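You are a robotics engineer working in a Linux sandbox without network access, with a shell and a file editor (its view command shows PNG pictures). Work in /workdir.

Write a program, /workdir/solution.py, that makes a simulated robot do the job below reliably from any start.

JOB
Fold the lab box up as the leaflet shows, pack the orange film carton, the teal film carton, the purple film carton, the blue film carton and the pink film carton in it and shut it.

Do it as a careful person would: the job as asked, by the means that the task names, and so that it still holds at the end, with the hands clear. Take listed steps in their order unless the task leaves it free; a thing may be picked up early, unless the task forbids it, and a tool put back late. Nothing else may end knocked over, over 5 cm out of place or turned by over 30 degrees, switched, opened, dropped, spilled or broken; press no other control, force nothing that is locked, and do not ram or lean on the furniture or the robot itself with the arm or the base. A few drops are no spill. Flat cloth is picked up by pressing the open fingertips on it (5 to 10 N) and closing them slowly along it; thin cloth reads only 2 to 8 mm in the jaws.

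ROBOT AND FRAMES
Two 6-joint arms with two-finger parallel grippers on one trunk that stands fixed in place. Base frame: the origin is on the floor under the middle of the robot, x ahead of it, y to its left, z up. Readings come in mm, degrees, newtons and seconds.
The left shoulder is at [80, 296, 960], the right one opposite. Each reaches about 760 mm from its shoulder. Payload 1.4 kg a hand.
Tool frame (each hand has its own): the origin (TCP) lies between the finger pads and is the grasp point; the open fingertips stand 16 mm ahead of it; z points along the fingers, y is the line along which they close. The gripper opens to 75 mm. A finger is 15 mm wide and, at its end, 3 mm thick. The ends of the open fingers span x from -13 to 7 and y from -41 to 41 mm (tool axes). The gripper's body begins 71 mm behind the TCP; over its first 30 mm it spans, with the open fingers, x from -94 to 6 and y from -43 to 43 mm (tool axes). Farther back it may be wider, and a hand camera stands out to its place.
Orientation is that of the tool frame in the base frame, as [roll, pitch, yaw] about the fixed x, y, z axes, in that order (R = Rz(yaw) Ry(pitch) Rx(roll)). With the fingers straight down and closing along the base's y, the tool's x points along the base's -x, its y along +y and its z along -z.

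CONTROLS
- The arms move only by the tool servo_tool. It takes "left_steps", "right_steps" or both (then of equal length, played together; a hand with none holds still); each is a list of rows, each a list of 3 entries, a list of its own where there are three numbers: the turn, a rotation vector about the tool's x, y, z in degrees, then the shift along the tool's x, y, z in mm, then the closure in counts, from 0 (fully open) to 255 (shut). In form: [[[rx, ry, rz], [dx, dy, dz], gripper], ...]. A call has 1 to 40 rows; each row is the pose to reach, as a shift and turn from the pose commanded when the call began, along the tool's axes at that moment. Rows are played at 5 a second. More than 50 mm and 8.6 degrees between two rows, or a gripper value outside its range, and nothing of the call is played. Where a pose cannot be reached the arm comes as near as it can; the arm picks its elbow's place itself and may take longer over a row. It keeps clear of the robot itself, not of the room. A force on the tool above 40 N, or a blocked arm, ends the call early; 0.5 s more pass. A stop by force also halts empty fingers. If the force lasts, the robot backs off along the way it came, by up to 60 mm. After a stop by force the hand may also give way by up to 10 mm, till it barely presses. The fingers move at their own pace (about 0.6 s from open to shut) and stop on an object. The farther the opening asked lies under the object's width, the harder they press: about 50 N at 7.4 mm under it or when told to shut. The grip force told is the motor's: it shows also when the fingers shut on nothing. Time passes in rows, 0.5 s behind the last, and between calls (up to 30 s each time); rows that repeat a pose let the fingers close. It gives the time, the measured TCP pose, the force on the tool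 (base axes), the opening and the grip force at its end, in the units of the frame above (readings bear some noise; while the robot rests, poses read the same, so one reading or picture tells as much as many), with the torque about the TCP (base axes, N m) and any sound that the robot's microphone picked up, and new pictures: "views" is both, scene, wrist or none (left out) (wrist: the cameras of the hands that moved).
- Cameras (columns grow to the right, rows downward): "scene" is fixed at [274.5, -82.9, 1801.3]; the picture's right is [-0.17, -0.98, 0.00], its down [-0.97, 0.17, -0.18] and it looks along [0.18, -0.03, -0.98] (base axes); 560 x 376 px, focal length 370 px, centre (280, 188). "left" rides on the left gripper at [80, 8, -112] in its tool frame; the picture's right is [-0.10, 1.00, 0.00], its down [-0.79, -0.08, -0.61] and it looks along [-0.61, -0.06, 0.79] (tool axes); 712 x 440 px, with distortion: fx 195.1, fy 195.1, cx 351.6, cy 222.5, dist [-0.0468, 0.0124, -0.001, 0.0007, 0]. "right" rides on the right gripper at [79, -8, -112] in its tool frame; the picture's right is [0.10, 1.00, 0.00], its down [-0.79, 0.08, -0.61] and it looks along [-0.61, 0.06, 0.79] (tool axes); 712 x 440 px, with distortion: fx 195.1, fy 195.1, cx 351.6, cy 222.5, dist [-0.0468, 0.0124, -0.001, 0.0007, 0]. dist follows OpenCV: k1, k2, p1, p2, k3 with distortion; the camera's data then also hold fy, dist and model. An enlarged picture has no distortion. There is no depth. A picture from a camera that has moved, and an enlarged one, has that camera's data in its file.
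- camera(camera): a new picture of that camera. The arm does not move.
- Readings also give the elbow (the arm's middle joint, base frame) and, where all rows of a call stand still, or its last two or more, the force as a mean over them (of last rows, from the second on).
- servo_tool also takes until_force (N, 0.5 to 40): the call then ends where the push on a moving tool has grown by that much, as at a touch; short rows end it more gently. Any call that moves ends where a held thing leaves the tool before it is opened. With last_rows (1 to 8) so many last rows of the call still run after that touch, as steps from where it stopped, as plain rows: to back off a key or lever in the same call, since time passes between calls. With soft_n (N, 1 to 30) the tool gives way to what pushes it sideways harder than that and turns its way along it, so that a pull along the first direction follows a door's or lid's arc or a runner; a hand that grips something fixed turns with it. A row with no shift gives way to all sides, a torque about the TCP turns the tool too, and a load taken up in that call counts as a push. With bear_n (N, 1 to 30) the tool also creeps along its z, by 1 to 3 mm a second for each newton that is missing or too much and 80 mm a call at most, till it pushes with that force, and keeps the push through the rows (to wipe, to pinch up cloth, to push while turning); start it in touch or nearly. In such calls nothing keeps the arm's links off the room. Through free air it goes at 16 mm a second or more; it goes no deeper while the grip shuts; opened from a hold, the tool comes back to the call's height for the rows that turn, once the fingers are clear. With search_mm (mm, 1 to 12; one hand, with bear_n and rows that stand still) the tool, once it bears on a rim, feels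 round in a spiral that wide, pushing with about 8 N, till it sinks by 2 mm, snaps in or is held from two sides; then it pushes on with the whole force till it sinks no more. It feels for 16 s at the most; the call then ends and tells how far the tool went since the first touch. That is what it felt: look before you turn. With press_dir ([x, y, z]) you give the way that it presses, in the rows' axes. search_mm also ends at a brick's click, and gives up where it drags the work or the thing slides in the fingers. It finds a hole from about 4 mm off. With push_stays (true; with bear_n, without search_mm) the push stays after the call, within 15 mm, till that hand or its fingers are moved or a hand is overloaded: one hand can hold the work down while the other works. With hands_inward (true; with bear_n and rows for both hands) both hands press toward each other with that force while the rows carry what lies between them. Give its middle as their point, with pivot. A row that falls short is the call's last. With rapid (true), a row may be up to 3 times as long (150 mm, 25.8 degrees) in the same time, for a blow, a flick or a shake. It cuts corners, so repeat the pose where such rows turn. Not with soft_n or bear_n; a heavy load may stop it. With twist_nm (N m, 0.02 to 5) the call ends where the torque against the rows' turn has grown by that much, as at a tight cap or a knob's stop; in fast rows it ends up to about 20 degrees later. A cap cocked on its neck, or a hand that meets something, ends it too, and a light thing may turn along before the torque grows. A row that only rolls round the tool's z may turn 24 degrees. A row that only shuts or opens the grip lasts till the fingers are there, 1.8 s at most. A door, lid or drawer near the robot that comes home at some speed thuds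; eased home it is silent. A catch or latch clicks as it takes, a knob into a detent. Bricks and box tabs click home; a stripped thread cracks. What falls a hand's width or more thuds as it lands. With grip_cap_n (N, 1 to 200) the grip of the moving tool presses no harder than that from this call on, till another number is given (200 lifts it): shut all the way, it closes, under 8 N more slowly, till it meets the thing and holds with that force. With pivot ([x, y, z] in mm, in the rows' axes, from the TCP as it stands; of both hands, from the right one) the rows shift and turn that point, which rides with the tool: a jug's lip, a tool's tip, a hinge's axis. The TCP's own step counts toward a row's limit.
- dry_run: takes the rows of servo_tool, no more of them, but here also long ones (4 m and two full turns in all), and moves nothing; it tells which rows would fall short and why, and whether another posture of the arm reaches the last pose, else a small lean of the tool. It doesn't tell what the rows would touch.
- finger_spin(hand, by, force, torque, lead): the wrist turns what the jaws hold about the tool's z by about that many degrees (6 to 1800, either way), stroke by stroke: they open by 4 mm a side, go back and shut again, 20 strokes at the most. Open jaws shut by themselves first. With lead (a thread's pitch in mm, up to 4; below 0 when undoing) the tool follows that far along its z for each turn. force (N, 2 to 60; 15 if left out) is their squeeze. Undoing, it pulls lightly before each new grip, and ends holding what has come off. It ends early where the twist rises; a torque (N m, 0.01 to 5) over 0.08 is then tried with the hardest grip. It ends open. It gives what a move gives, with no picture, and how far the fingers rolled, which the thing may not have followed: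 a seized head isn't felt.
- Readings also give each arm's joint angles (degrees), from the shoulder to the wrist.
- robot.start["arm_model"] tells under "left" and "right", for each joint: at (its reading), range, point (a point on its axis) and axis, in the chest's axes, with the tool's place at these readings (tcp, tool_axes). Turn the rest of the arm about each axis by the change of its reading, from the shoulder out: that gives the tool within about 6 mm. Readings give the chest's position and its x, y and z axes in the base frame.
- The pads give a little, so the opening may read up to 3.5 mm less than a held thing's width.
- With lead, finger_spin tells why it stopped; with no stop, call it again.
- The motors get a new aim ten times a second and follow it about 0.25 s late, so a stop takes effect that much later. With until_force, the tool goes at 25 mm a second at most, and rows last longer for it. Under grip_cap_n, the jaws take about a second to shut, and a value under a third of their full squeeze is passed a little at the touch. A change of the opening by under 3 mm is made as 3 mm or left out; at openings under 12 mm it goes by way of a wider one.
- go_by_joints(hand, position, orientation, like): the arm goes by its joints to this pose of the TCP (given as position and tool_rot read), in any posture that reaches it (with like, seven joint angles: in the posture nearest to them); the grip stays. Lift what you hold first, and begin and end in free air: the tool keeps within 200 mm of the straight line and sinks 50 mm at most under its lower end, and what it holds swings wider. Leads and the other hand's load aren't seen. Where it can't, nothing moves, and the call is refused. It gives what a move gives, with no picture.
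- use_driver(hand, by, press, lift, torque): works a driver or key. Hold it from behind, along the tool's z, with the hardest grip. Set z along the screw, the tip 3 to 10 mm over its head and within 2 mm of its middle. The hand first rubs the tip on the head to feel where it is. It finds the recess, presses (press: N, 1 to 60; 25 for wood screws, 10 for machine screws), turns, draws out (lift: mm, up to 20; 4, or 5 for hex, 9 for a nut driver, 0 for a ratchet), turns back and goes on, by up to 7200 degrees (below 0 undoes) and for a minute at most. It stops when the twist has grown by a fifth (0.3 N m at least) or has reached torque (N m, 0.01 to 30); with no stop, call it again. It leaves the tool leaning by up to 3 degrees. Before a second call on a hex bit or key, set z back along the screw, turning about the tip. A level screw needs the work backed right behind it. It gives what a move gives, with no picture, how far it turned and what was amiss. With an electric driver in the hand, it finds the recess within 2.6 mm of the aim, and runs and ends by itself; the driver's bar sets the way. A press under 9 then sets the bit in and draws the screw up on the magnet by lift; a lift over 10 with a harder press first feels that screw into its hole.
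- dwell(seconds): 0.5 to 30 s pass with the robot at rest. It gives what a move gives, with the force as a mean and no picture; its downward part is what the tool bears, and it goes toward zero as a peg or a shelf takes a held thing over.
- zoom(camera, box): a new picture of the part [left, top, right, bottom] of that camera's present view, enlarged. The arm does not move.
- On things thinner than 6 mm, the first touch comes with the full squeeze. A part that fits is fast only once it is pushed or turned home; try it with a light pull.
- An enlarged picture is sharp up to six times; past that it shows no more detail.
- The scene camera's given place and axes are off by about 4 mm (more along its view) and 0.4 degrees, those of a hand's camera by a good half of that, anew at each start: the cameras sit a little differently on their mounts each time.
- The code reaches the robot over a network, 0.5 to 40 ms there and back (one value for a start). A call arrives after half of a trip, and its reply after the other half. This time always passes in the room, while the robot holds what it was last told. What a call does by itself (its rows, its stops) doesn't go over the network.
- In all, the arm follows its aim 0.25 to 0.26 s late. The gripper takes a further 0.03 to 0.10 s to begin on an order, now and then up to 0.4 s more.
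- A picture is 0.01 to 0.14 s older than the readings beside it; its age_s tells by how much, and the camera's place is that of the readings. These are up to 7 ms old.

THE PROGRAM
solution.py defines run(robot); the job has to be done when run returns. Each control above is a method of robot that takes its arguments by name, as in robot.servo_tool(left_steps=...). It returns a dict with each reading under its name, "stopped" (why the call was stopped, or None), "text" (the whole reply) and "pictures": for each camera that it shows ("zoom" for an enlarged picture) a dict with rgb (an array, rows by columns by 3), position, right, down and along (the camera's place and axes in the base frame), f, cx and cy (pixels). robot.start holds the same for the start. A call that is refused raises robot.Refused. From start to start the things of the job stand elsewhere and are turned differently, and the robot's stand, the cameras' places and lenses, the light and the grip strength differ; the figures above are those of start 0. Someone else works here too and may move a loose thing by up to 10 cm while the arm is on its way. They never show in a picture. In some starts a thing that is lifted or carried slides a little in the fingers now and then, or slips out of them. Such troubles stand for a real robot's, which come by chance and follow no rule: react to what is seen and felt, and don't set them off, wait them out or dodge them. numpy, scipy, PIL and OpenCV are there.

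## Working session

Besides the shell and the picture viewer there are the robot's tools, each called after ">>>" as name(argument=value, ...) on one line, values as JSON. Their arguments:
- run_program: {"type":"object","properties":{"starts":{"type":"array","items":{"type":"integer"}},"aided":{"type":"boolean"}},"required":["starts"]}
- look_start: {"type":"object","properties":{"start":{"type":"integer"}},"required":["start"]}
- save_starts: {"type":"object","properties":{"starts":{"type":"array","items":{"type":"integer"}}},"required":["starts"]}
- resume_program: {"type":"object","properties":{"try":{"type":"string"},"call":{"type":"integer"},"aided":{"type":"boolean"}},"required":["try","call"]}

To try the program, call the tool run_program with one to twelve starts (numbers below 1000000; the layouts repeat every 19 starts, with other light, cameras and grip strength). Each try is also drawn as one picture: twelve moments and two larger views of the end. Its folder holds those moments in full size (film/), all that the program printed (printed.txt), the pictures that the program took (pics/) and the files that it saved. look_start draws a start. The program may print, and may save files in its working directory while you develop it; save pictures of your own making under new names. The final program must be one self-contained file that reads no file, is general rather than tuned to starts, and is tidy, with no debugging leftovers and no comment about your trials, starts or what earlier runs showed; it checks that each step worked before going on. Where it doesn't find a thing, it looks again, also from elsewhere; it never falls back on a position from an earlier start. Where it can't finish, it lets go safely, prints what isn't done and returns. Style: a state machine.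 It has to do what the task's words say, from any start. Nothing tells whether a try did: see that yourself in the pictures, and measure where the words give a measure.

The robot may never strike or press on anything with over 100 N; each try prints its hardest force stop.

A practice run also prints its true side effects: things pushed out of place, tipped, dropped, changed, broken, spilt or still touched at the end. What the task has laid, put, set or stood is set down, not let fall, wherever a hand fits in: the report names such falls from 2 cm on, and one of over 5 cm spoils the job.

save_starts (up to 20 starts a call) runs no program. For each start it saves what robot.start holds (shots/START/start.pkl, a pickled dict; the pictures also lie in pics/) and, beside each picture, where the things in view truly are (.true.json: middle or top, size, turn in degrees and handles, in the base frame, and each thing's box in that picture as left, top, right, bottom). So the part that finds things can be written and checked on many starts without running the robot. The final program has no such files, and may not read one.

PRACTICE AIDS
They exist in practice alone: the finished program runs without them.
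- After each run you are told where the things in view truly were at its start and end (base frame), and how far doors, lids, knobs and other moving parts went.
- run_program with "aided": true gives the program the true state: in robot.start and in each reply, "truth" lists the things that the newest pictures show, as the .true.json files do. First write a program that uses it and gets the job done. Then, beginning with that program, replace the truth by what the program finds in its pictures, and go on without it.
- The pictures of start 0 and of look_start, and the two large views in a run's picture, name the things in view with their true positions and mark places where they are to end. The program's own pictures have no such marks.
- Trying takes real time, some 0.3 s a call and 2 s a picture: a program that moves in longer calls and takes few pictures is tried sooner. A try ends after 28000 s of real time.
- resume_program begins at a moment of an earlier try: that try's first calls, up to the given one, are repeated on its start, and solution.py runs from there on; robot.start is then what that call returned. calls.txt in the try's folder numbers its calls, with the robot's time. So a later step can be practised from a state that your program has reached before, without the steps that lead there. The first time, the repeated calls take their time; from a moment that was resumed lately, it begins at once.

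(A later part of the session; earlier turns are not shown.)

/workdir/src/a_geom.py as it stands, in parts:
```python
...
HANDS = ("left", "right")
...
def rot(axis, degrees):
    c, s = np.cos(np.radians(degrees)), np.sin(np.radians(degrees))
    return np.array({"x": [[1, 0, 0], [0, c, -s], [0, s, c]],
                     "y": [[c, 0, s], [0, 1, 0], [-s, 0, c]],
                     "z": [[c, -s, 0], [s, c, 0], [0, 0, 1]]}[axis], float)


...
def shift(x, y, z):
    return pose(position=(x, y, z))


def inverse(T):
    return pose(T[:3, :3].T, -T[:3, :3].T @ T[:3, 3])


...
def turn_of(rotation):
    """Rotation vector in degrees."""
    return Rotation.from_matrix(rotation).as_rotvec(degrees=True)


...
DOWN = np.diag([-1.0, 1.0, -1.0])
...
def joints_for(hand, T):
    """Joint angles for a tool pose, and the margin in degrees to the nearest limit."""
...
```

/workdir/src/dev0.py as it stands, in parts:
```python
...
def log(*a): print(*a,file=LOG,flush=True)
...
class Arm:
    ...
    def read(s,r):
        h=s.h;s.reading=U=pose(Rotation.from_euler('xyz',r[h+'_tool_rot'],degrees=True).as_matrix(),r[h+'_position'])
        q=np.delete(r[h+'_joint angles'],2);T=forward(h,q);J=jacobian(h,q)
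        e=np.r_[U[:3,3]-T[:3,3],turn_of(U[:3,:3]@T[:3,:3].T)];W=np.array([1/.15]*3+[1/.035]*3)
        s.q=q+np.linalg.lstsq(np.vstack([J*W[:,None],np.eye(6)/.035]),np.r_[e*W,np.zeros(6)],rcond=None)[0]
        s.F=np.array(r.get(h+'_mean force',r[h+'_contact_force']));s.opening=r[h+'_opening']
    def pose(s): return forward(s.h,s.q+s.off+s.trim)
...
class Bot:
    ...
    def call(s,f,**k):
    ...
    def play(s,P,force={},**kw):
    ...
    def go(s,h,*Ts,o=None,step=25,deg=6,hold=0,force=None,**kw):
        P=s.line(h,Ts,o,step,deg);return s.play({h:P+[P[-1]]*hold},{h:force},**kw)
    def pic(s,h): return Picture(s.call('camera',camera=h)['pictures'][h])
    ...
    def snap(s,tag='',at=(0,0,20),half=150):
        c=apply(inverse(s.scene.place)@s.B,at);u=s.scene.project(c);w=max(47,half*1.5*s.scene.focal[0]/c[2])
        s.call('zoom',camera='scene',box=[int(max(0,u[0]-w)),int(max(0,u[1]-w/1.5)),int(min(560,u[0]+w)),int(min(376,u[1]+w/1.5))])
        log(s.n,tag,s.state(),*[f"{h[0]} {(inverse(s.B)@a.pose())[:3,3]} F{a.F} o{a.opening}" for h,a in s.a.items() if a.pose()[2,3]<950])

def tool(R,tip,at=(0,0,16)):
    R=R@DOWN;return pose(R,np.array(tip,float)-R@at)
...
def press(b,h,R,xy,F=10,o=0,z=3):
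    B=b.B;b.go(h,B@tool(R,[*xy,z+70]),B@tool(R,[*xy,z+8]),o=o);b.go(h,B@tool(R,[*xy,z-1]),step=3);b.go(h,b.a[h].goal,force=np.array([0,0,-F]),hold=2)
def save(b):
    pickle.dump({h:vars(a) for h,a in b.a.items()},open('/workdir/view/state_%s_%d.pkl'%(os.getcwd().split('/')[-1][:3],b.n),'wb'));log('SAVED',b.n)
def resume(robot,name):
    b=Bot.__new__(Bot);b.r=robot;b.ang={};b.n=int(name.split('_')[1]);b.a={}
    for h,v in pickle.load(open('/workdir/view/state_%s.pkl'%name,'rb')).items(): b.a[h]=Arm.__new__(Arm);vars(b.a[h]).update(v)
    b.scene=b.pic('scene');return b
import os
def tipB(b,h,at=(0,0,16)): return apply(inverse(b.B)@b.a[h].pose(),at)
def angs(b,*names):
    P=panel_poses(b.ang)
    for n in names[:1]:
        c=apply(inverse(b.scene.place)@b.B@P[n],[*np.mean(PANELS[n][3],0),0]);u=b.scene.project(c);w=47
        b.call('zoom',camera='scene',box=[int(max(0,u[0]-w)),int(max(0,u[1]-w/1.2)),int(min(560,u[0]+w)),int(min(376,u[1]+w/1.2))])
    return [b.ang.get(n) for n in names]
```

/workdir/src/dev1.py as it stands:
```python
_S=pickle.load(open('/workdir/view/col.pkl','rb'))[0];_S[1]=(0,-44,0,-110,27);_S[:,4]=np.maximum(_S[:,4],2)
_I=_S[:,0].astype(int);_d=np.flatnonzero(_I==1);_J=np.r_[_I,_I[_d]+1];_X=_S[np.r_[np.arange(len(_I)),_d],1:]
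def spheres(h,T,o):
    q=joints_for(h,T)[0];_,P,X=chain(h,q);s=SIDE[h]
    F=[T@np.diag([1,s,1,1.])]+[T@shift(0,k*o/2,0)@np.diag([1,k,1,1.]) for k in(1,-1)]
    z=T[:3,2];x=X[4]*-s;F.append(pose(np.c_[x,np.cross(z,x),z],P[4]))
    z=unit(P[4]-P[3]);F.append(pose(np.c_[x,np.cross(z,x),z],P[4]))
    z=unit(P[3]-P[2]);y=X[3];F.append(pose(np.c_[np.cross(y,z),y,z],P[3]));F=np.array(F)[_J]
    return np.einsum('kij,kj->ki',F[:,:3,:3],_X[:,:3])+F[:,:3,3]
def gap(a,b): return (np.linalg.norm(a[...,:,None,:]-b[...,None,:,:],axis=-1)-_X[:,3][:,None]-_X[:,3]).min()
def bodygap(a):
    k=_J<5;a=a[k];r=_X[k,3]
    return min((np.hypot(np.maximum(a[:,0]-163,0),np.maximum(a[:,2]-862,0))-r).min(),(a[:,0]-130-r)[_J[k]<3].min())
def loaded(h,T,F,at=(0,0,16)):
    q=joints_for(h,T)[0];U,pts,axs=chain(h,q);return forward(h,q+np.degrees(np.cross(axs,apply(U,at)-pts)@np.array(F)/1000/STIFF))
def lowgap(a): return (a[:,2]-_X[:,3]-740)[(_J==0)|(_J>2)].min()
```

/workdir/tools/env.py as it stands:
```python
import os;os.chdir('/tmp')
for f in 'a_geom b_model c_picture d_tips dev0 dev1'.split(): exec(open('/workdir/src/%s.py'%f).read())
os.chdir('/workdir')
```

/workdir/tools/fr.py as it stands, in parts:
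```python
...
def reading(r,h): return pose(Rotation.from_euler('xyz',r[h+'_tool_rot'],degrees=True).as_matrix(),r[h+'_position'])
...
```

```bash
cd /workdir && cat > src/e14.py <<'E'
def run(robot):
    b=resume(robot,'012_20');B=b.B
    h='left';a=b.a[h];Y=0
    for s,name in ((1,'far side'),(-1,'near side')):
        ang=lambda:angs(b,name)[0]
        R=rot('z',-90);B=b.B;X0=68 if s>0 else 71
        def P(phi,o,X=None,z=3): return B@tool(rot('y',-s*phi)@R,[s*(X or X0),Y,z],(0,-s*(o/2+1.5),16))
        def rep(t):
            T=inverse(B)@a.pose();log(t,ang(),np.degrees(np.arcsin(s*T[2,1])).round(1),a.opening,b.last['left_grip_force'],tipB(b,h,(0,-s*(a.opening/2+1.5),16)),b.tb['centre'],b.tb['yaw'],b.tb['tilt'],a.F)
        D=np.array([0,0,-26.]);F=B[:3,:3]@np.array([-s*6,0,-26.])
        def land(o):
            b.go(h,P(-3,o,z=12),o=o);a.at=(0,-s*22,16)
            b.go(h,P(-3,o,z=1),step=3);b.go(h,a.goal,force=D,hold=5)
            z=tipB(b,h,(0,-s*(o/2+1.5),16));log('in',z,tipB(b,h,(0,s*(o/2+1.5),16)));return z[2]
        def release(phi,z):
            o=a.opening
            b.play({h:[(P(phi,o,z=z),a.open,D)]*4+[(P(phi,x,z=z),x,D/4) for x in np.linspace(o,68,5)[1:]]})
            b.go(h,P(phi,68,z=z+12),P(0,68,z=z+12));rep('free')
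        b.go(h,P(-3,68,z=80),o=68)
        for k in range(5):
            B=b.B;z=land(68)
            for c in np.arange(64.8,20,-3.2):
                a.at=(0,-s*c/3,16);b.play({h:[(P(-3,c,z=z),c,D)]})
                if a.opening-c>(2 if k else 1.2): break
            rep('touch %.1f'%c);w=a.opening;e=w-c
            if w<32: break
            if k==0 and not 2.6<e<3.6:
                c2=w-3.1-(3.1-e)*.25;b.play({h:[(P(-3,w,z=z),max(c,c2)+3.3,D)]*3+[(P(-3,w,z=z),c2,D)]*3});c=c2;rep('again %.1f'%c)
            if k==0: dX=128.2-w-X0-1.5;log('dX',dX)
            b.play({h:[(P(-3,w,z=z),c,F)]*4})
            p0=-3
            for phi in (3,11,19,25,31,36,40)[:7 if s>0 else 5]:
                o=a.opening;a.at=(0,-s*(o/2+1.5),16)
                if o-c<1.5: c-=3.2
                b.play({h:[(P(x,o,z=z),c,F) for x in np.arange(p0+1,phi+1)]});p0=phi;rep(phi)
                if a.opening-c<.6 or b.ang[name]>92: break
            release(phi,z)
        XC=78-dX
        b.go(h,P(-3,c,z=z+4),hold=3);save(b);a.at=(0,0,16);B=b.B
        for o in (20,12,0):
            b.play({h:[(P(-3,max(o,3),X=XC,z=z+3),o)]*3});rep('close %d'%o)
        for top in (10,20):
            p0=-3
            for phi in range(0,top+1,10):
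                b.play({h:[(P(x,3,X=XC,z=z+3),0,np.array([0,0,-3.])) for x in np.linspace(p0,phi,6)[1:]]});p0=phi;rep(phi)
            b.go(h,P(top-18,3,X=XC,z=z+3));rep('back');b.go(h,a.goal,o=40,hold=3);rep('open')
            if top==10: b.go(h,a.goal,o=0,hold=3)
        b.go(h,shift(0,0,80)@a.goal);b.snap();save(b)
E
./mk e14
```

```text
(no output)
```

>>> resume_program(try="012_start8", call=20, aided=true)

```text
start 8: the program ran to its end; ended at 92 s after 62 calls; force stops 1, the hardest at 40 N; side effects: none; picture: runs/028_start8/film.png
truly, at the start (base frame, mm): lab box middle [332.0, 26.0, 741.0], turned 173.0 degrees; orange film carton middle [370.0, 309.0, 754.0], turned 34.0 degrees; lab box inside top [331.0, 25.0, 743.0], turned 173.0 degrees; teal film carton middle [511.0, 356.0, 754.0], turned -177.0 degrees; purple film carton middle [538.0, 54.0, 754.0], turned -69.0 degrees; blue film carton middle [502.0, -155.0, 758.0], turned -170.0 degrees; pink film carton middle [510.0, -221.0, 758.0], turned 180.0 degrees; lab box wall top middle [348.0, 154.0, 741.0], turned to -0.0 degrees (shut 90.0, open 0.0); lab box front wall middle [345.0, 126.0, 741.0], turned to -0.0 degrees (shut 90.0, open 0.0); lab box right front ear middle [240.0, 142.0, 741.0], turned to -0.0 degrees (shut 90.0, open 0.0); lab box inner wall middle [352.0, 180.0, 741.0], turned to 0.0 degrees (shut 90.0, open 0.0); lab box right side middle [227.0, 40.0, 741.0], turned to -0.0 degrees (shut 90.0, open 0.0); lab box left front ear middle [449.0, 115.0, 741.0], turned to -0.0 degrees (shut 90.0, open 0.0); lab box lid flap middle [295.0, -258.0, 741.0], turned to 0.0 degrees (shut 90.0, open 0.0); lab box left side middle [436.0, 13.0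, 741.0], turned to -0.0 degrees (shut 90.0, open 0.0); lab box back wall middle [319.0, -73.0, 741.0], turned to -0.0 degrees (shut 90.0, open 0.0)
truly, at the end (base frame, mm): lab box middle [323.0, 27.0, 742.0], turned 173.0 degrees; orange film carton middle [370.0, 309.0, 754.0], turned 34.0 degrees; lab box inside top [323.0, 25.0, 743.0], turned 173.0 degrees; teal film carton middle [511.0, 356.0, 754.0], turned -177.0 degrees; purple film carton middle [538.0, 54.0, 754.0], turned -69.0 degrees; blue film carton middle [502.0, -155.0, 758.0], turned -170.0 degrees; pink film carton middle [510.0, -221.0, 758.0], turned 180.0 degrees; lab box left side middle [427.0, 13.0, 746.0], turned to 9.9 degrees (shut 90.0, open 0.0); lab box left front ear middle [441.0, 115.0, 746.0], turned to -0.0 degrees (shut 90.0, open 0.0); lab box left back ear middle [414.0, -86.0, 746.0], turned to 0.0 degrees (shut 90.0, open 0.0); lab box front wall middle [336.0, 127.0, 742.0], turned to 0.5 degrees (shut 90.0, open 0.0); lab box back wall middle [310.0, -73.0, 742.0], turned to 0.0 degrees (shut 90.0, open 0.0); lab box wall top middle [340.0, 154.0, 742.0], turned to -0.0 degrees (shut 90.0, open 0.0); lab box lid flap middle [285.0, -258.0, 742.0], turned to 0.0 degrees (shut 90.0, open 0.0); lab box inner wall middle [343.0, 180.0, 742.0], turned to -0.0 degrees (shut 90.0, open 0.0); lab box lid middle [297.0, -168.0, 742.0], turned to -0.0 degrees (shut 90.0, open 0.0)
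truly, parts that move: lab box wall top turns from 90 (shut) to 0 (open) degrees: -0 at the start, -0 to -0 on the way, -0 at the end; lab box front wall turns from 90 (shut) to 0 (open) degrees: -0 at the start, -0 to 0.5 on the way, 0.5 at the end; lab box right front ear turns from 90 (shut) to 0 (open) degrees: -0 at the start, -0 to -0 on the way, -0 at the end; lab box inner wall turns from 90 (shut) to 0 (open) degrees: 0 at the start, 0 to 0 on the way, -0 at the end; lab box right side turns from 90 (shut) to 0 (open) degrees: -0 at the start, -0 to -0 on the way, -0 at the end; lab box left front ear turns from 90 (shut) to 0 (open) degrees: -0 at the start, -0 to -0 on the way, -0 at the end; lab box lid flap turns from 90 (shut) to 0 (open) degrees: 0 at the start, 0 to 0 on the way, 0 at the end; lab box left side turns from 90 (shut) to 0 (open) degrees: -0 at the start, -0 to 30 on the way, 9.9 at the end
```

```bash
cd /workdir && ./lg
```

```text
== runs/028_start8
in [68.9 -0.5  0.6] [139.9  -0.7  -2.5]
touch 55.2 0.0 -2.9 56.4 6.3 [67.4  0.3 -0.3] [333.0, 26.0, 741.0] 173.0 0 [ 1.3 -2.3 27.7]
again 52.8 0.3 -2.7 54.7 13.8 [68.6 -2.5  0.3] [333.0, 26.0, 741.0] 173.0 0 [ 1.  -0.8 27. ]
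dX 2.299999999999983
3 7.3 2.7 54.5 12.5 [64.8 -1.7  0.2] [333.0, 26.0, 741.0] 173.0 0 [ 7.5 -2.5 24.2]
11 16.0 9.8 54.1 9.6 [62.8  0.8 -0. ] [333.0, 26.0, 741.0] 172.0 0 [ 8.8 -1.2 22.8]
19 0.4 17.6 49.0 0.0 [65.7 -0.6 -0.4] [331.0, 27.0, 741.0] 173.0 0 [ 6.7 -1.  23.4]
free 0.4 2.1 68.3 0.0 [79.6 -3.3 15.6] [330.0, 27.0, 742.0] 173.0 0 [-6.   4.3  1.2]
in [68.6 -1.3  0.6] [139.5  -1.   -2.5]
touch 55.2 0.9 -2.3 57.5 16.4 [66.8 -1.2  1.3] [332.0, 26.0, 741.0] 172.0 0 [ 3.1 -1.9 23.5]
3 7.4 2.4 57.0 13.0 [62.8 -0.9  0.3] [332.0, 27.0, 741.0] 172.0 0 [ 8.4 -2.4 24.5]
11 16.7 9.7 56.4 9.9 [60.7  0.4  0.1] [332.0, 27.0, 741.0] 172.0 0 [ 8.  -1.7 23.7]
19 24.4 17.4 53.4 4.8 [62.4  0.8 -0.4] [331.0, 27.0, 741.0] 172.0 0 [ 8.4 -2.  24.4]
25 6.1 23.2 48.1 0.1 [65.2 -0.1 -0.9] [329.0, 27.0, 741.0] 173.0 0 [ 7.9 -1.2 23.5]
free 6.1 2.4 67.9 0.1 [79.6 -2.4 14.4] [328.0, 27.0, 742.0] 173.0 0 [-4.7  4.3  1.3]
in [65.3  1.1  0.8] [136.3   0.8  -2.6]
touch 52.0 7.8 -1.9 54.3 14.2 [69.  -0.5  1.2] [330.0, 27.0, 741.0] 172.0 0 [ 4.3 -2.4 24.6]
3 14.4 2.9 53.8 12.2 [64.9  0.9  0.3] [330.0, 27.0, 741.0] 172.0 0 [ 7.2 -0.6 23.5]
11 23.1 10.1 53.4 9.1 [63.  2.  0.] [330.0, 27.0, 741.0] 172.0 0 [ 8.1 -1.4 24.2]
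19 30.0 17.8 49.9 3.5 [65.5  2.4 -0.4] [328.0, 27.0, 741.0] 172.0 0 [ 8.3 -2.  22.6]
25 29.1 23.8 46.5 4.1 [69.3  2.9 -0.6] [325.0, 27.0, 741.0] 172.0 0 [ 8.9 -1.8 23.1]
STOP stopped in row 2 (left hand): the force on the tool passed its limit at 40 N (the readings are from after the stop); the commanded pose is now the measured one
TEXT stops so far: 1, the hardest at 40 N
TEXT stopped in row 2 (left hand): the force on the tool passed its limit at 40 N (the readings are from after the stop); the commanded pose is now the measured one
82 SHORT ([323.0, 27.0, 742.0], 173.0, 0, {'far side': 9.9}) l [94.5 -0.9 30. ] F[ 0.7 -1.5 -0.4] o42.6 r [  29.4 -277.2  161.5] F[0.  0.3 0.2] o75.0
```

```bash
cd /workdir && python3 - <<'E'
s=open('src/e14.py').read()
i=s.index("        for k in range(5):");j=s.index("        b.go(h,P(-3,c,z=z+4)")
s=s[:i]+'''        for k in range(5):
            B=b.B;z=land(68 if k==0 else 62)
            for c in np.arange(63.8 if k==0 else 57.4,20,-3.2):
                a.at=(0,-s*c/3,16);b.play({h:[(P(-3,c,z=z),c,D)]})
                if c<48 and a.opening-c>1.5: break
            rep('touch %.1f'%c);w=a.opening
            if k==0: X0=74 if s>0 else 77
            if w<37: break
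            b.play({h:[(P(-3,w,z=z),c,F)]*5})
            p0=-3
            for phi in (3,11,19,25,31,36,40)[:7 if s>0 else 5]:
                o=a.opening;a.at=(0,-s*(o/2+1.5),16)
                b.play({h:[(P(x,o,z=z),c,F) for x in np.arange(p0+1,phi+1)]});p0=phi;rep(phi)
                if b.ang[name]<phi-3 or b.ang[name]>92: break
            release(phi,z)
        XC=X0+2
'''+s[j:]
s=s.replace('-s*6,0,-26.','-s*8,0,-26.').replace("b.go(h,P(-3,c,z=z+4),hold=3);save(b);a.at=(0,0,16);B=b.B","a.at=(0,0,16)").replace("for o in (20,12,0):\n            b.play({h:[(P(-3,max(o,3),X=XC,z=z+3),o)]*3})","for o in [*np.arange(c-4,11,-4),0]:\n            b.play({h:[(P(-3,max(o,3),X=XC,z=z),o,D/2)]*2})")
open('src/e14.py','w').write(s)
E
./mk e14
```

```text
(no output)
```

>>> resume_program(try="012_start8", call=20, aided=true)

```text
start 8: the program ran to its end; ended at 124 s after 103 calls; force stops 0; side effects: none; picture: runs/029_start8/film.png
truly, at the start (base frame, mm): lab box middle [332.0, 26.0, 741.0], turned 173.0 degrees; orange film carton middle [370.0, 309.0, 754.0], turned 34.0 degrees; lab box inside top [331.0, 25.0, 743.0], turned 173.0 degrees; teal film carton middle [511.0, 356.0, 754.0], turned -177.0 degrees; purple film carton middle [538.0, 54.0, 754.0], turned -69.0 degrees; blue film carton middle [502.0, -155.0, 758.0], turned -170.0 degrees; pink film carton middle [510.0, -221.0, 758.0], turned 180.0 degrees; lab box wall top middle [348.0, 154.0, 741.0], turned to -0.0 degrees (shut 90.0, open 0.0); lab box front wall middle [345.0, 126.0, 741.0], turned to -0.0 degrees (shut 90.0, open 0.0); lab box right front ear middle [240.0, 142.0, 741.0], turned to -0.0 degrees (shut 90.0, open 0.0); lab box inner wall middle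 [352.0, 180.0, 741.0], turned to 0.0 degrees (shut 90.0, open 0.0); lab box right side middle [227.0, 40.0, 741.0], turned to -0.0 degrees (shut 90.0, open 0.0); lab box left front ear middle [449.0, 115.0, 741.0], turned to -0.0 degrees (shut 90.0, open 0.0); lab box lid flap middle [295.0, -258.0, 741.0], turned to 0.0 degrees (shut 90.0, open 0.0); lab box left side middle [436.0, 13.0, 741.0], turned to -0.0 degrees (shut 90.0, open 0.0); lab box back wall middle [319.0, -73.0, 741.0], turned to -0.0 degrees (shut 90.0, open 0.0)
truly, at the end (base frame, mm): lab box middle [320.0, 33.0, 742.0], turned 172.0 degrees; orange film carton middle [370.0, 309.0, 754.0], turned 34.0 degrees; lab box inside top [320.0, 31.0, 743.0], turned 172.0 degrees; teal film carton middle [511.0, 356.0, 754.0], turned -177.0 degrees; purple film carton middle [538.0, 54.0, 754.0], turned -69.0 degrees; blue film carton middle [502.0, -155.0, 758.0], turned -170.0 degrees; pink film carton middle [510.0, -221.0, 758.0], turned 180.0 degrees; lab box right side middle [216.0, 47.0, 742.0], turned to 0.5 degrees (shut 90.0, open 0.0); lab box right front ear middle [230.0, 148.0, 742.0], turned to 0.8 degrees (shut 90.0, open 0.0); lab box right back ear middle [203.0, -53.0, 742.0], turned to 0.0 degrees (shut 90.0, open 0.0); lab box lid flap middle [282.0, -252.0, 742.0], turned to 0.0 degrees (shut 90.0, open 0.0); lab box front wall middle [334.0, 133.0, 742.0], turned to 0.3 degrees (shut 90.0, open 0.0); lab box back wall middle [307.0, -67.0, 742.0], turned to -0.1 degrees (shut 90.0, open 0.0); lab box lid middle [294.0, -162.0, 741.0], turned to 0.0 degrees (shut 90.0, open 0.0); lab box wall top middle [338.0, 160.0, 742.0], turned to -0.0 degrees (shut 90.0, open 0.0);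 lab box left lid wing middle [388.0, -178.0, 742.0], turned to 0.0 degrees (shut 90.0, open 0.0)
truly, parts that move: lab box wall top turns from 90 (shut) to 0 (open) degrees: -0 at the start, -0 to -0 on the way, -0 at the end; lab box front wall turns from 90 (shut) to 0 (open) degrees: -0 at the start, -0 to 1.2 on the way, 0.3 at the end; lab box right front ear turns from 90 (shut) to 0 (open) degrees: -0 at the start, -0 to 0.8 on the way, 0.8 at the end; lab box inner wall turns from 90 (shut) to 0 (open) degrees: 0 at the start, 0 to 0 on the way, 0 at the end; lab box right side turns from 90 (shut) to 0 (open) degrees: -0 at the start, -0 to 0.6 on the way, 0.5 at the end; lab box left front ear turns from 90 (shut) to 0 (open) degrees: -0 at the start, -0 to -0 on the way, 0 at the end; lab box lid flap turns from 90 (shut) to 0 (open) degrees: 0 at the start, 0 to 0 on the way, 0 at the end; lab box left side turns from 90 (shut) to 0 (open) degrees: -0 at the start, -0 to 107.4 on the way, 57 at the end
```

```bash
cd /workdir && ./lg
```

```text
== runs/029_start8
in [68.5 -1.8  0.8] [139.5  -1.8  -2.2]
touch 47.8 1.6 -1.7 50.4 14.2 [72.6 -3.2  1.1] [332.0, 26.0, 741.0] 173.0 0 [ 4.5 -2.  24.2]
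3 5.9 1.3 50.1 13.3 [67.4 -1.7  0.3] [332.0, 26.0, 741.0] 173.0 0 [ 9.3 -2.3 24.4]
11 14.5 9.2 49.9 10.5 [67.2  0.5 -0.2] [331.0, 26.0, 741.0] 172.0 0 [ 9.6 -1.  24.1]
19 22.5 16.5 49.5 8.9 [66.3  0.3 -0.7] [331.0, 27.0, 741.0] 172.0 0 [11.2 -2.3 24.3]
25 28.6 22.3 49.0 6.3 [66.1  0.4 -1.2] [331.0, 27.0, 741.0] 172.0 0 [ 9.5 -2.6 24.6]
31 35.0 28.1 48.8 3.3 [64.6  1.1 -3.1] [331.0, 27.0, 741.0] 172.0 0 [ 8.9 -1.7 24.2]
36 40.0 32.7 48.3 1.8 [64.2  1.7 -3.9] [331.0, 27.0, 741.0] 172.0 0 [ 9.7 -1.5 24.2]
40 44.3 36.8 48.1 0.0 [63.7  2.3 -5.3] [331.0, 27.0, 741.0] 172.0 0 [ 9.6 -2.  24.2]
free 17.9 2.5 67.4 0.0 [86.3 -1.5 15.1] [330.0, 27.0, 742.0] 172.0 0 [-5.3  5.7  1.4]
in [73.5 -2.2  0.8] [138.4  -2.4  -2.3]
touch 44.6 18.7 -2.3 46.2 9.7 [75.2 -3.1  0.7] [331.0, 27.0, 741.0] 172.0 0 [ 1.  -1.2 25.5]
3 25.1 2.4 46.0 6.6 [69.  -0.7  0.4] [331.0, 27.0, 741.0] 172.0 0 [ 9.4 -1.8 24.6]
11 33.1 9.8 45.5 4.2 [67.9 -1.2 -0.3] [331.0, 28.0, 741.0] 172.0 0 [ 9.7 -2.  24.2]
19 41.0 17.3 45.1 2.1 [67.9 -0.7 -0.8] [330.0, 28.0, 741.0] 172.0 0 [10.  -1.6 23.2]
25 46.8 22.9 44.9 0.8 [67.5 -0.3 -1.3] [330.0, 28.0, 741.0] 172.0 0 [10.9 -2.6 24.4]
31 53.0 28.7 44.4 0.0 [66.8  0.1 -1.9] [330.0, 28.0, 741.0] 172.0 0 [ 9.6 -1.4 23.9]
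36 57.5 33.1 44.2 0.1 [66.2  0.9 -3.3] [329.0, 28.0, 741.0] 172.0 0 [10.9 -1.7 24.4]
40 61.5 36.7 43.9 0.1 [65.3  1.8 -5.2] [329.0, 28.0, 741.0] 172.0 0 [ 9.9 -1.6 23.1]
free 30.3 2.7 67.9 0.1 [87.3 -4.1 14.7] [328.0, 29.0, 742.0] 172.0 0 [-5.9  5.5  1. ]
in [74.  -1.3  0.8] [138.9  -1.4  -2.3]
touch 22.2 61.5 -2.8 22.8 4.0 [72.7 -0.9 -0.3] [329.0, 28.0, 741.0] 172.0 0 [ 1.2 -0.7 27.6]
close 18 65.3 -3.0 19.3 3.4 [76.9  0.2  2.5] [329.0, 28.0, 741.0] 172.0 0 [-2.   0.2 14.4]
close 14 71.0 -2.3 14.7 2.6 [76.4 -2.1  3.2] [329.0, 28.0, 741.0] 172.0 0 [ 3.6 -2.8 12.7]
close 0 87.0 -2.7 2.1 60.2 [76.5 -2.1  3.1] [330.0, 28.0, 741.0] 172.0 0 [ 4.  -3.7 12.1]
0 89.3 -0.0 2.1 60.3 [76.9 -1.8  4.8] [329.0, 29.0, 741.0] 172.0 0 [ 5.7 -4.5  3.3]
10 96.4 7.9 2.1 59.6 [76.8 -0.9  4.8] [320.0, 34.0, 741.0] 171.0 0 [ 4.3 -3.2  3.1]
back 83.8 -5.5 2.1 59.6 [78.9  0.   7.1] [335.0, 27.0, 743.0] 172.0 1 [-5.1  4.7  0.4]
open 50.8 -7.7 40.0 0.1 [64.2 -4.2 10.8] [323.0, 32.0, 742.0] 172.0 0 [-5.9  5.7  1. ]
0 88.0 -1.4 2.1 59.8 [77.7 -3.9  9.9] [321.0, 34.0, 741.0] 172.0 0 [ 4.4 -3.   5.3]
10 97.4 8.0 2.1 60.4 [76.3 -3.9  9.4] [321.0, 34.0, 741.0] 172.0 0 [ 3.2 -0.9  5.5]
20 107.4 18.0 2.1 60.1 [74.3 -3.9  8.8] [322.0, 34.0, 741.0] 172.0 0 [0.7 0.1 6.1]
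back 93.5 3.9 2.1 59.6 [77.8 -2.6  9.9] [335.0, 29.0, 742.0] 172.0 0 [-4.5  3.6  0.9]
open 59.6 2.4 40.0 0.0 [63.1 -4.3  7. ] [324.0, 32.0, 742.0] 172.0 0 [-4.2  4.5  1.1]
120  ([320.0, 33.0, 742.0], 172.0, 0, {'far side': 57.0}) l [90.9 -2.7 98. ] F[-0.3 -0.5 -1.7] o40.0 r [  37.7 -282.2  161.6] F[ 3.5  0.2 -0.4] o75.0
SAVED 120
TEXT left hand out of reach, approached as far as the arm can: row 1 (row 1: the arm would meet the robot's body; short by 35.0 mm and 2.0 degrees)
123 SHORT ([320.0, 33.0, 742.0], 172.0, 0, {'near front ear': 0.8, 'far side': 57.0}) l [-107.5    1.6   94.3] F[ 1.4 -2.3 -0.6] o68.1 r [  37.7 -282.2  161.6] F[ 3.8  0.5 -0.6] o75.0
```

```bash
cd /workdir && cat >> src/dev1.py <<'E'

def check(B,L,R):
    """L,R: lists of (T in box frame, opening, force in box frame)"""
    out=[];S={}
    for h,P in zip(HANDS,(L,R)):
        Ts=[(U,o) for T,o,F in P for U in (B@T,loaded(h,B@T,B[:3,:3]@np.array(F,float)))]
        S[h]=np.array([spheres(h,U,o) for U,o in Ts])
        out+=[h[0],round(min(joints_for(h,U)[1] for U,o in Ts)),round(min(bodygap(a) for a in S[h])),round(min(lowgap(a) for a in S[h][::2]))]
    return out+['gap',round(gap(S['left'][:,None],S['right'][None]))]
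E
cat > /tmp/t.py <<'E'
exec(open('/workdir/tools/env.py').read())
B=pose(rot('z',-8),[320,33,740])
for ll in (0,15,25):
  for yaw,lean in ((90,25),(90,35),(-80,25),(-80,35)):
    L=[(tool(rot('x',-ll),p),0,F) for p,F in (((110,20,32),(0,0,0)),((80,20,40),(-4,0,0)),((45,20,18),(-3,0,-6)))]
    R=[(tool(rot('x',lean)@rot('z',yaw),(-15,-62,3)),70,(0,0,-24))]
    print(ll,yaw,lean,check(B,L,R))
E
python3 /tmp/t.py
```

```text
0 90 25 ['l', 26, 95, 84, 'r', 45, 20, 76, 'gap', -5]
0 90 35 ['l', 26, 95, 84, 'r', 36, 6, 51, 'gap', 0]
0 -80 25 ['l', 26, 95, 84, 'r', -7, 11, 42, 'gap', 42]
0 -80 35 ['l', 26, 95, 84, 'r', -6, 4, 19, 'gap', 65]
15 90 25 ['l', 38, 96, 87, 'r', 45, 20, 76, 'gap', 4]
15 90 35 ['l', 38, 96, 87, 'r', 36, 6, 51, 'gap', 22]
15 -80 25 ['l', 38, 96, 87, 'r', -7, 11, 42, 'gap', 66]
15 -80 35 ['l', 38, 96, 87, 'r', -6, 4, 19, 'gap', 67]
25 90 25 ['l', 44, 96, 73, 'r', 45, 20, 76, 'gap', 21]
25 90 35 ['l', 44, 96, 73, 'r', 36, 6, 51, 'gap', 39]
25 -80 25 ['l', 44, 96, 73, 'r', -7, 11, 42, 'gap', 66]
25 -80 35 ['l', 44, 96, 73, 'r', -6, 4, 19, 'gap', 68]
```

```bash
cd /workdir && cat > src/e15.py <<'E'
def run(robot):
    b=resume(robot,'029_120');B=b.B
    h='left';a=b.a[h];R=rot('x',-25);at=(7,0,16);a.at=at
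    b.go(h,B@tool(R,[135,20,90],at),o=0)
    press(b,'right',rot('x',25)@rot('z',90),(-15,-62),F=22,o=70);b.snap();save(b);B=b.B
    b.go(h,B@tool(R,[135,20,28],at))
    def pt(t,r=38):
        t=np.radians(t);return B@tool(R,[79+r*np.cos(t)+1.5*np.sin(t),20,1.5+r*np.sin(t)-1.5*np.cos(t)],at)
    t0=50
    for top in (110,120,130,140,150,160,170):
        b.play({h:[(pt(t),0,B[:3,:3]@np.array([-np.sin(np.radians(t)),0,np.cos(np.radians(t))])*4*np.clip((t-top+50)/50,0,1)) for t in [*np.arange(t0,top+1,5),top,top]]})
        log('push',top,angs(b,'far side'),tipB(b,h,at),a.F,b.tb['centre'],b.tb['yaw'],b.tb['tilt'])
        b.go(h,*[pt(t) for t in np.arange(top,t0-1,-5)]);log('  released',angs(b,'far side'));b.call('dwell',seconds=10);log('  10 s',angs(b,'far side'))
        if b.ang['far side']>86: break
    b.call('dwell',seconds=30);log('  40 s',angs(b,'far side'))
    b.go(h,shift(0,0,70)@a.goal);b.snap();save(b)
E
./mk e15
```

```text
(no output)
```

>>> resume_program(try="029_start8", call=100, aided=true)

```text
start 8: the program ran to its end; ended at 222 s after 39 calls; force stops 1, the hardest at 41 N; side effects: lt leaflet was pushed out of place; lab box is still touched; lab box left side is still touched; picture: runs/030_start8/film.png
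truly, at the start (base frame, mm): lab box middle [332.0, 26.0, 741.0], turned 173.0 degrees; orange film carton middle [370.0, 309.0, 754.0], turned 34.0 degrees; lab box inside top [331.0, 25.0, 743.0], turned 173.0 degrees; teal film carton middle [511.0, 356.0, 754.0], turned -177.0 degrees; purple film carton middle [538.0, 54.0, 754.0], turned -69.0 degrees; blue film carton middle [502.0, -155.0, 758.0], turned -170.0 degrees; pink film carton middle [510.0, -221.0, 758.0], turned 180.0 degrees; lab box wall top middle [348.0, 154.0, 741.0], turned to -0.0 degrees (shut 90.0, open 0.0); lab box front wall middle [345.0, 126.0, 741.0], turned to -0.0 degrees (shut 90.0, open 0.0); lab box right front ear middle [240.0, 142.0, 741.0], turned to -0.0 degrees (shut 90.0, open 0.0); lab box inner wall middle [352.0, 180.0, 741.0], turned to 0.0 degrees (shut 90.0, open 0.0); lab box right side middle [227.0, 40.0, 741.0], turned to -0.0 degrees (shut 90.0, open 0.0); lab box left front ear middle [449.0, 115.0, 741.0], turned to -0.0 degrees (shut 90.0, open 0.0); lab box lid flap middle [295.0, -258.0, 741.0], turned to 0.0 degrees (shut 90.0, open 0.0); lab box left side middle [436.0, 13.0, 741.0], turned to -0.0 degrees (shut 90.0, open 0.0); lab box back wall middle [319.0, -73.0, 741.0], turned to -0.0 degrees (shut 90.0, open 0.0)
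truly, at the end (base frame, mm): lab box middle [469.0, -120.0, 742.0], turned -34.0 degrees; orange film carton middle [370.0, 309.0, 754.0], turned 34.0 degrees; lab box inside top [469.0, -119.0, 743.0], turned -34.0 degrees; teal film carton middle [511.0, 356.0, 754.0], turned -177.0 degrees; purple film carton middle [455.0, 106.0, 754.0], turned -94.0 degrees; blue film carton middle [491.0, 173.0, 758.0], turned -57.0 degrees; pink film carton middle [763.0, -107.0, 758.0], turned 173.0 degrees; lab box left side middle [390.0, -68.0, 762.0], turned to 56.8 degrees (shut 90.0, open 0.0); lab box back wall middle [524.0, -36.0, 742.0], turned to 0.2 degrees (shut 90.0, open 0.0); lab box right side middle [557.0, -179.0, 742.0], turned to 0.3 degrees (shut 90.0, open 0.0); lab box right back ear middle [612.0, -95.0, 742.0], turned to 1.3 degrees (shut 90.0, open 0.0); lab box left front ear middle [333.0, -153.0, 762.0], turned to 0.0 degrees (shut 90.0, open 0.0); lab box left back ear middle [445.0, 15.0, 762.0], turned to 1.1 degrees (shut 90.0, open 0.0); lab box front wall middle [413.0, -204.0, 742.0], turned to 0.8 degrees (shut 90.0, open 0.0); lab box wall top middle [398.0, -227.0, 743.0], turned to 0.0 degrees (shut 90.0, open 0.0); lab box lid middle [577.0, 43.0, 742.0], turned to 0.0 degrees (shut 90.0, open 0.0)
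truly, parts that move: lab box wall top turns from 90 (shut) to 0 (open) degrees: -0 at the start, -0 to -0 on the way, 0 at the end; lab box front wall turns from 90 (shut) to 0 (open) degrees: -0 at the start, -0 to 0.9 on the way, 0.8 at the end; lab box right front ear turns from 90 (shut) to 0 (open) degrees: -0 at the start, -0 to -0 on the way, -0 at the end; lab box inner wall turns from 90 (shut) to 0 (open) degrees: 0 at the start, 0 to 0 on the way, 0 at the end; lab box right side turns from 90 (shut) to 0 (open) degrees: -0 at the start, -0 to 0.3 on the way, 0.3 at the end; lab box left front ear turns from 90 (shut) to 0 (open) degrees: -0 at the start, -0 to 0.1 on the way, 0 at the end; lab box lid flap turns from 90 (shut) to 0 (open) degrees: 0 at the start, 0 to 0 on the way, 0 at the end; lab box left side turns from 90 (shut) to 0 (open) degrees: -0 at the start, -0 to 89.3 on the way, 56.8 at the end
```

```bash
cd /workdir && tail -5 runs/029_start8/calls.txt | cut -c1-150; ./lg
```

```text
119 120.7 s servo_tool
120 120.7 s zoom
121 123.0 s servo_tool
122 123.8 s servo_tool
123 123.8 s zoom
== runs/030_start8
!!! limit right [  22.2   45.4   73.4   75.9   70.9 -118.5] -1.4839289801121538
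!!! limit right [  22.5   47.4   70.6   78.    71.3 -124.3] -7.335708191719121
!!! limit right [  22.7   49.5   67.5   80.    71.8 -130.2] -13.170276298002847
!!! limit right [  23.    51.7   64.2   82.2   72.4 -136. ] -18.980835269124185
!!! limit right [  23.    53.2   66.4   78.6   72.4 -136. ] -18.980835269124213
!!! limit right [  23.    54.9   68.1   75.2   72.4 -136. ] -18.980835269124213
!!! limit right [  23.    56.9   69.2   72.    72.4 -136. ] -18.980835269124213
!!! limit right [  23.    57.2   69.4   71.5   72.4 -136. ] -18.980835269124213
!!! limit right [  23.    57.5   69.5   71.1   72.4 -136. ] -18.980835269124213
!!! limit right [  23.    57.9   69.6   70.7   72.4 -136. ] -18.980835269124213
!!! limit right [  23.    57.9   69.6   70.7   72.4 -136. ] -18.980835269124213
!!! limit right [  23.    57.9   69.6   70.7   72.4 -136. ] -18.980835269124213
!!! limit right [  23.    57.9   69.6   70.7   72.4 -136. ] -18.980835269124213
126  ([389.0, -75.0, 748.0], -113.0, 5, {'far side': 55.9, 'far back ear': 1.3, 'front': 0.9, 'back': 4.9, 'near back ear': 4.6}) l [92.1 -1.2 22.8] F[-3.7 -4.2  2.3] o3.0 r [-26.7 -68.   18.9] F[-4.5 -2.7 19.3] o69.7
SAVED 126
push 110 [52.0] [83.1  8.7  3. ] [-5.9  8.4 19.2] [461.0, -122.0, 742.0] -46.0 0
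  released [48.9]
  10 s [48.6]
push 120 [52.3] [83.5 11.5  3.3] [-5.8  9.8 21.2] [463.0, -124.0, 742.0] -44.0 1
  released [49.3]
  10 s [49.2]
push 130 [53.0] [84.  13.8  2.8] [-7.8 12.6 24.6] [464.0, -124.0, 742.0] -42.0 0
  released [49.9]
  10 s [49.6]
push 140 [54.1] [84.3 13.2  1.7] [-9.5 14.9 29.1] [465.0, -123.0, 742.0] -39.0 0
  released [50.8]
  10 s [50.6]
push 150 [55.5] [86.7 12.9 -2.6] [-10.5  16.   31. ] [467.0, -123.0, 742.0] -36.0 0
  released [52.2]
  10 s [52.0]
STOP stopped in row 24 (left hand): the force on the tool passed its limit at 41 N (the readings are from after the stop); the commanded pose is now the measured one
TEXT stops so far: 1, the hardest at 41 N
TEXT stopped in row 24 (left hand): the force on the tool passed its limit at 41 N (the readings are from after the stop); the commanded pose is now the measured one
159 SHORT ([469.0, -120.0, 742.0], -34.0, 0, {'far side': 56.8, 'far back ear': 1.1, 'front': 0.8, 'near back ear': 1.3}) l [91.8  6.5 18.4] F[-1.3  0.   2.7] o2.3 r [-30.8 -41.2  21.4] F[ 0.1 -0.2  3.7] o69.9
```

```bash
cd /workdir && python3 - <<'E'
s=open('src/dev0.py').read()
s=s.replace("    b.scene=b.pic('scene');return b","""    b.scene=b.pic('scene')
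    for h in HANDS:
        p=b.pic(h);assert np.linalg.norm((p.place-b.a[h].reading@b.a[h].mount)[:3,3])<8,'wrong call'
    return b""")
open('src/dev0.py','w').write(s)
E
./mk e15
```

```text
(no output)
```

>>> resume_program(try="029_start8", call=120, aided=true)

```text
start 8: the program ran to its end; ended at 301 s after 55 calls; force stops 0; side effects: lab box is still touched; picture: runs/031_start8/film.png
truly, at the start (base frame, mm): lab box middle [332.0, 26.0, 741.0], turned 173.0 degrees; orange film carton middle [370.0, 309.0, 754.0], turned 34.0 degrees; lab box inside top [331.0, 25.0, 743.0], turned 173.0 degrees; teal film carton middle [511.0, 356.0, 754.0], turned -177.0 degrees; purple film carton middle [538.0, 54.0, 754.0], turned -69.0 degrees; blue film carton middle [502.0, -155.0, 758.0], turned -170.0 degrees; pink film carton middle [510.0, -221.0, 758.0], turned 180.0 degrees; lab box wall top middle [348.0, 154.0, 741.0], turned to -0.0 degrees (shut 90.0, open 0.0); lab box front wall middle [345.0, 126.0, 741.0], turned to -0.0 degrees (shut 90.0, open 0.0); lab box right front ear middle [240.0, 142.0, 741.0], turned to -0.0 degrees (shut 90.0, open 0.0); lab box inner wall middle [352.0, 180.0, 741.0], turned to 0.0 degrees (shut 90.0, open 0.0); lab box right side middle [227.0, 40.0, 741.0], turned to -0.0 degrees (shut 90.0, open 0.0); lab box left front ear middle [449.0, 115.0, 741.0], turned to -0.0 degrees (shut 90.0, open 0.0); lab box lid flap middle [295.0, -258.0, 741.0], turned to 0.0 degrees (shut 90.0, open 0.0); lab box left side middle [436.0, 13.0, 741.0], turned to -0.0 degrees (shut 90.0, open 0.0); lab box back wall middle [319.0, -73.0, 741.0], turned to -0.0 degrees (shut 90.0, open 0.0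)
truly, at the end (base frame, mm): lab box middle [321.0, 36.0, 741.0], turned 173.0 degrees; orange film carton middle [370.0, 309.0, 754.0], turned 34.0 degrees; lab box inside top [321.0, 34.0, 743.0], turned 173.0 degrees; purple film carton middle [538.0, 54.0, 754.0], turned -69.0 degrees; blue film carton middle [502.0, -155.0, 758.0], turned -170.0 degrees; pink film carton middle [510.0, -221.0, 758.0], turned 180.0 degrees; lab box back wall middle [309.0, -64.0, 741.0], turned to 0.0 degrees (shut 90.0, open 0.0); lab box right back ear middle [204.0, -51.0, 742.0], turned to 0.0 degrees (shut 90.0, open 0.0); lab box left side middle [407.0, 25.0, 765.0], turned to 79.0 degrees (shut 90.0, open 0.0); lab box left back ear middle [395.0, -74.0, 765.0], turned to -1.1 degrees (shut 90.0, open 0.0); lab box right side middle [216.0, 49.0, 742.0], turned to 0.5 degrees (shut 90.0, open 0.0); lab box left front ear middle [420.0, 127.0, 765.0], turned to -1.2 degrees (shut 90.0, open 0.0); lab box lid middle [297.0, -159.0, 742.0], turned to -0.0 degrees (shut 90.0, open 0.0); lab box right lid wing middle [202.0, -150.0, 742.0], turned to 0.0 degrees (shut 90.0, open 0.0); lab box left lid wing middle [392.0, -174.0, 742.0], turned to 0.0 degrees (shut 90.0, open 0.0); lab box front wall middle [334.0, 136.0, 742.0], turned to 0.1 degrees (shut 90.0, open 0.0)
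truly, parts that move: lab box wall top turns from 90 (shut) to 0 (open) degrees: -0 at the start, -0 to -0 on the way, -0 at the end; lab box front wall turns from 90 (shut) to 0 (open) degrees: -0 at the start, -0 to 1.2 on the way, 0.1 at the end; lab box right front ear turns from 90 (shut) to 0 (open) degrees: -0 at the start, -0 to -0 on the way, -0 at the end; lab box inner wall turns from 90 (shut) to 0 (open) degrees: 0 at the start, 0 to 0 on the way, 0 at the end; lab box right side turns from 90 (shut) to 0 (open) degrees: -0 at the start, -0 to 0.6 on the way, 0.5 at the end; lab box left front ear turns from 90 (shut) to 0 (open) degrees: -0 at the start, -1.2 to -0 on the way, -1.2 at the end; lab box lid flap turns from 90 (shut) to 0 (open) degrees: 0 at the start, 0 to 0 on the way, 0 at the end; lab box left side turns from 90 (shut) to 0 (open) degrees: -0 at the start, -0 to 134.8 on the way, 79 at the end
```

```bash
cd /workdir && ./lg
```

```text
== runs/031_start8
128  ([320.0, 33.0, 741.0], 172.0, 0, {'far side': 56.9}) l [140.1  29.2  98.9] F[ 5.6 -2.2  0. ] o0.0 r [-18.  -71.4  17.3] F[-3.7 -3.5 21.2] o69.9
SAVED 128
push 110 [114.1] [64.1 19.4 35. ] [ 7.2 -1.2 -0.1] [320.0, 33.0, 741.0] 173.0 0
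  released [61.1]
  10 s [60.9]
push 120 [126.8] [56.9 20.2 31.2] [ 7.3 -1.3  0.6] [321.0, 34.0, 741.0] 173.0 0
  released [66.4]
  10 s [66.4]
push 130 [134.5] [51.9 19.4 29.5] [ 6.6 -1.6  0.9] [321.0, 34.0, 741.0] 173.0 0
  released [71.8]
  10 s [71.8]
push 140 [134.8] [55.2 17.4 25.7] [ 7.  -1.   1.7] [321.0, 34.0, 741.0] 173.0 0
  released [75.4]
  10 s [75.4]
push 150 [134.8] [58.8 15.9 21.3] [ 5.2 -0.7  3.4] [321.0, 35.0, 741.0] 173.0 0
  released [77.5]
  10 s [77.5]
push 160 [134.6] [62.2 16.5 17.1] [3.6 0.1 5.2] [321.0, 35.0, 741.0] 173.0 0
  released [78.7]
  10 s [78.7]
push 170 [110.1] [73.8 16.4  9.4] [ 4.3 -0.1  4.8] [321.0, 35.0, 741.0] 173.0 0
  released [79.0]
  10 s [79.0]
  40 s [79.0]
175  ([321.0, 36.0, 741.0], 173.0, 0, {'far side': 79.0, 'far back ear': -1.1, 'far front ear': -1.2}) l [116.4  20.1 115.3] F[-1.1 -0.9 -2. ] o0.0 r [-18.6 -71.6  17.2] F[-2.1 -2.1 21.6] o69.9
SAVED 175
```

```bash
cd /workdir && cat > /tmp/t.py <<'E'
exec(open('/workdir/tools/env.py').read())
def feas(B,h,s,yaw,Y=0,top=48):
    R=rot('z',yaw);k=-1 if yaw<0 else 1
    P=lambda phi,o,X,z=3:B@tool(rot('y',-s*phi)@R,[s*X,Y,z],(0,k*s*(o/2+1.5),16))
    m=g=99
    for T,o,F in ((P(-3,68,70,60),68,(0,0,0)),(P(-3,68,70),68,(0,0,-26)),(P(-3,50,76),50,(-8*s,0,-26)),(P(30,48,76),48,(-8*s,0,-26)),(P(top,3,79,8),3,(0,0,-5))):
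        for U in (T,loaded(h,T,B[:3,:3]@np.array(F,float),(0,k*s*o/2.5,16))):
            m=min(m,joints_for(h,U)[1]);g=min(g,bodygap(spheres(h,U,o)))
    return round(m),round(g)
L=pickle.load(open('view/layouts.pkl','rb'));print(type(L),str(L[0])[:600])
for s in (1,-1):
  for byaw in (-20,0,15):
    print('side',s,'boxyaw',byaw)
    for x in (300,330,360,390):
        B=pose(rot('z',byaw),[x,40,740])
        print(' ',x,[(h[0],yaw,*feas(B,h,s,yaw)) for h in HANDS for yaw in (-90,90)])
E
python3 /tmp/t.py
```

```text
<class 'dict'> {'lab box': ([394.0, 88.0, 741.0], 159.0, [163.0, 153.0, 3.0]), 'orange film carton': ([564.0, 309.0, 754.0], -103.0, [75.0, 28.0, 28.0]), 'teal film carton': ([630.0, 189.0, 754.0], -91.0, [75.0, 28.0, 28.0]), 'purple film carton': ([604.0, 58.0, 754.0], 5.0, [75.0, 28.0, 28.0]), 'blue film carton': ([562.0, -58.0, 758.0], 20.0, [58.0, 37.0, 37.0]), 'pink film carton': ([727.0, -179.0, 758.0], 44.0, [58.0, 37.0, 37.0])}
side 1 boxyaw -20
  300 [('l', -90, 23, 11), ('l', 90, 10, -1), ('r', -90, -49, 24), ('r', 90, 18, 67)]
  330 [('l', -90, 17, 33), ('l', 90, 13, 25), ('r', -90, -43, 47), ('r', 90, 3, 91)]
  360 [('l', -90, 2, 55), ('l', 90, 15, 51), ('r', -90, -38, 69), ('r', 90, -41, 99)]
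  390 [('l', -90, -42, 78), ('l', 90, -1, 78), ('r', -90, -34, 92), ('r', 90, -79, 99)]
side 1 boxyaw 0
  300 [('l', -90, 25, 42), ('l', 90, -10, 8), ('r', -90, -19, 18), ('r', 90, -2, 45)]
  330 [('l', -90, 19, 62), ('l', 90, -6, 30), ('r', -90, -15, 40), ('r', 90, -41, 66)]
  360 [('l', -90, 10, 82), ('l', 90, -3, 53), ('r', -90, -12, 63), ('r', 90, -76, 86)]
  390 [('l', -90, -34, 99), ('l', 90, -1, 77), ('r', -90, -28, 86), ('r', 90, -114, 99)]
side 1 boxyaw 15
  300 [('l', -90, 29, 59), ('l', 90, -31, 16), ('r', -90, -2, 10), ('r', 90, -27, 27)]
  330 [('l', -90, 23, 82), ('l', 90, -25, 37), ('r', -90, 0, 34), ('r', 90, -58, 49)]
  360 [('l', -90, 16, 99), ('l', 90, -21, 59), ('r', -90, -28, 59), ('r', 90, -92, 70)]
  390 [('l', -90, -17, 99), ('l', 90, -17, 82), ('r', -90, -66, 84), ('r', 90, -128, 93)]
side -1 boxyaw -20
  300 [('l', -90, 1, -49), ('l', 90, -4, -35), ('r', -90, -62, -54), ('r', 90, 15, -15)]
  330 [('l', -90, -6, -23), ('l', 90, 0, -15), ('r', -90, -60, -29), ('r', 90, 3, -5)]
  360 [('l', -90, -14, -8), ('l', 90, -7, -4), ('r', -90, -56, -8), ('r', 90, -30, 9)]
  390 [('l', -90, -30, -5), ('l', 90, -16, 11), ('r', -90, -52, -8), ('r', 90, -68, 36)]
side -1 boxyaw 0
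  300 [('l', -90, 8, -24), ('l', 90, -33, -40), ('r', -90, -40, -37), ('r', 90, -8, -24)]
  330 [('l', -90, 1, -8), ('l', 90, -27, -16), ('r', -90, -36, -12), ('r', 90, -28, -8)]
  360 [('l', -90, -8, -3), ('l', 90, -23, -8), ('r', -90, -31, -8), ('r', 90, -63, -2)]
  390 [('l', -90, -26, 22), ('l', 90, -18, 2), ('r', -90, -27, 5), ('r', 90, -100, 23)]
side -1 boxyaw 15
  300 [('l', -90, 18, -18), ('l', 90, -53, -53), ('r', -90, -21, -35), ('r', 90, -22, -44)]
  330 [('l', -90, 10, -6), ('l', 90, -47, -28), ('r', -90, -16, -15), ('r', 90, -40, -17)]
  360 [('l', -90, 2, 3), ('l', 90, -42, -8), ('r', -90, -23, -6), ('r', 90, -73, -8)]
  390 [('l', -90, -12, 30), ('l', 90, -38, -8), ('r', -90, -44, 9), ('r', 90, -108, 3)]
```

```bash
cd /workdir && grep -l dry_run src/e*.py; cat > src/e16.py <<'E'
def run(robot):
    b=resume(robot,'012_20');B=b.B
    h='left';a=b.a[h]
    b.go('right',pose(DOWN,[300,-450,1000]))
    def dry(Ts,o):
        I=inverse(a.cmd);r=robot.dry_run(left_steps=[[turn_of((I@T)[:3,:3]).tolist(),(I@T)[:3,3].tolist(),int(255*(1-o/75))] for T in Ts]);return r['text']
    import re
    for yaw,o in ((-90,68),(-90,0),(0,0)):
      for z in (700,760,820,880):
        out=[]
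        for y in (-50,50,150,250,350):
            xs=np.arange(290,150,-4);R=rot('z',yaw)@DOWN
            t=dry([pose(R,[300,y,900])]+[pose(R,[x,y,z]) for x in xs],o)
            m=re.search(r'rows? (\d+)',t);out.append(xs[max(0,int(m.group(1))-2)] if m and 'short' in t else None)
        log(yaw,o,z,[int(x) if x else x for x in out],t[:150] if z==700 else '')
E
./mk e16
```

```text
src/e10.py
src/e4.py
```

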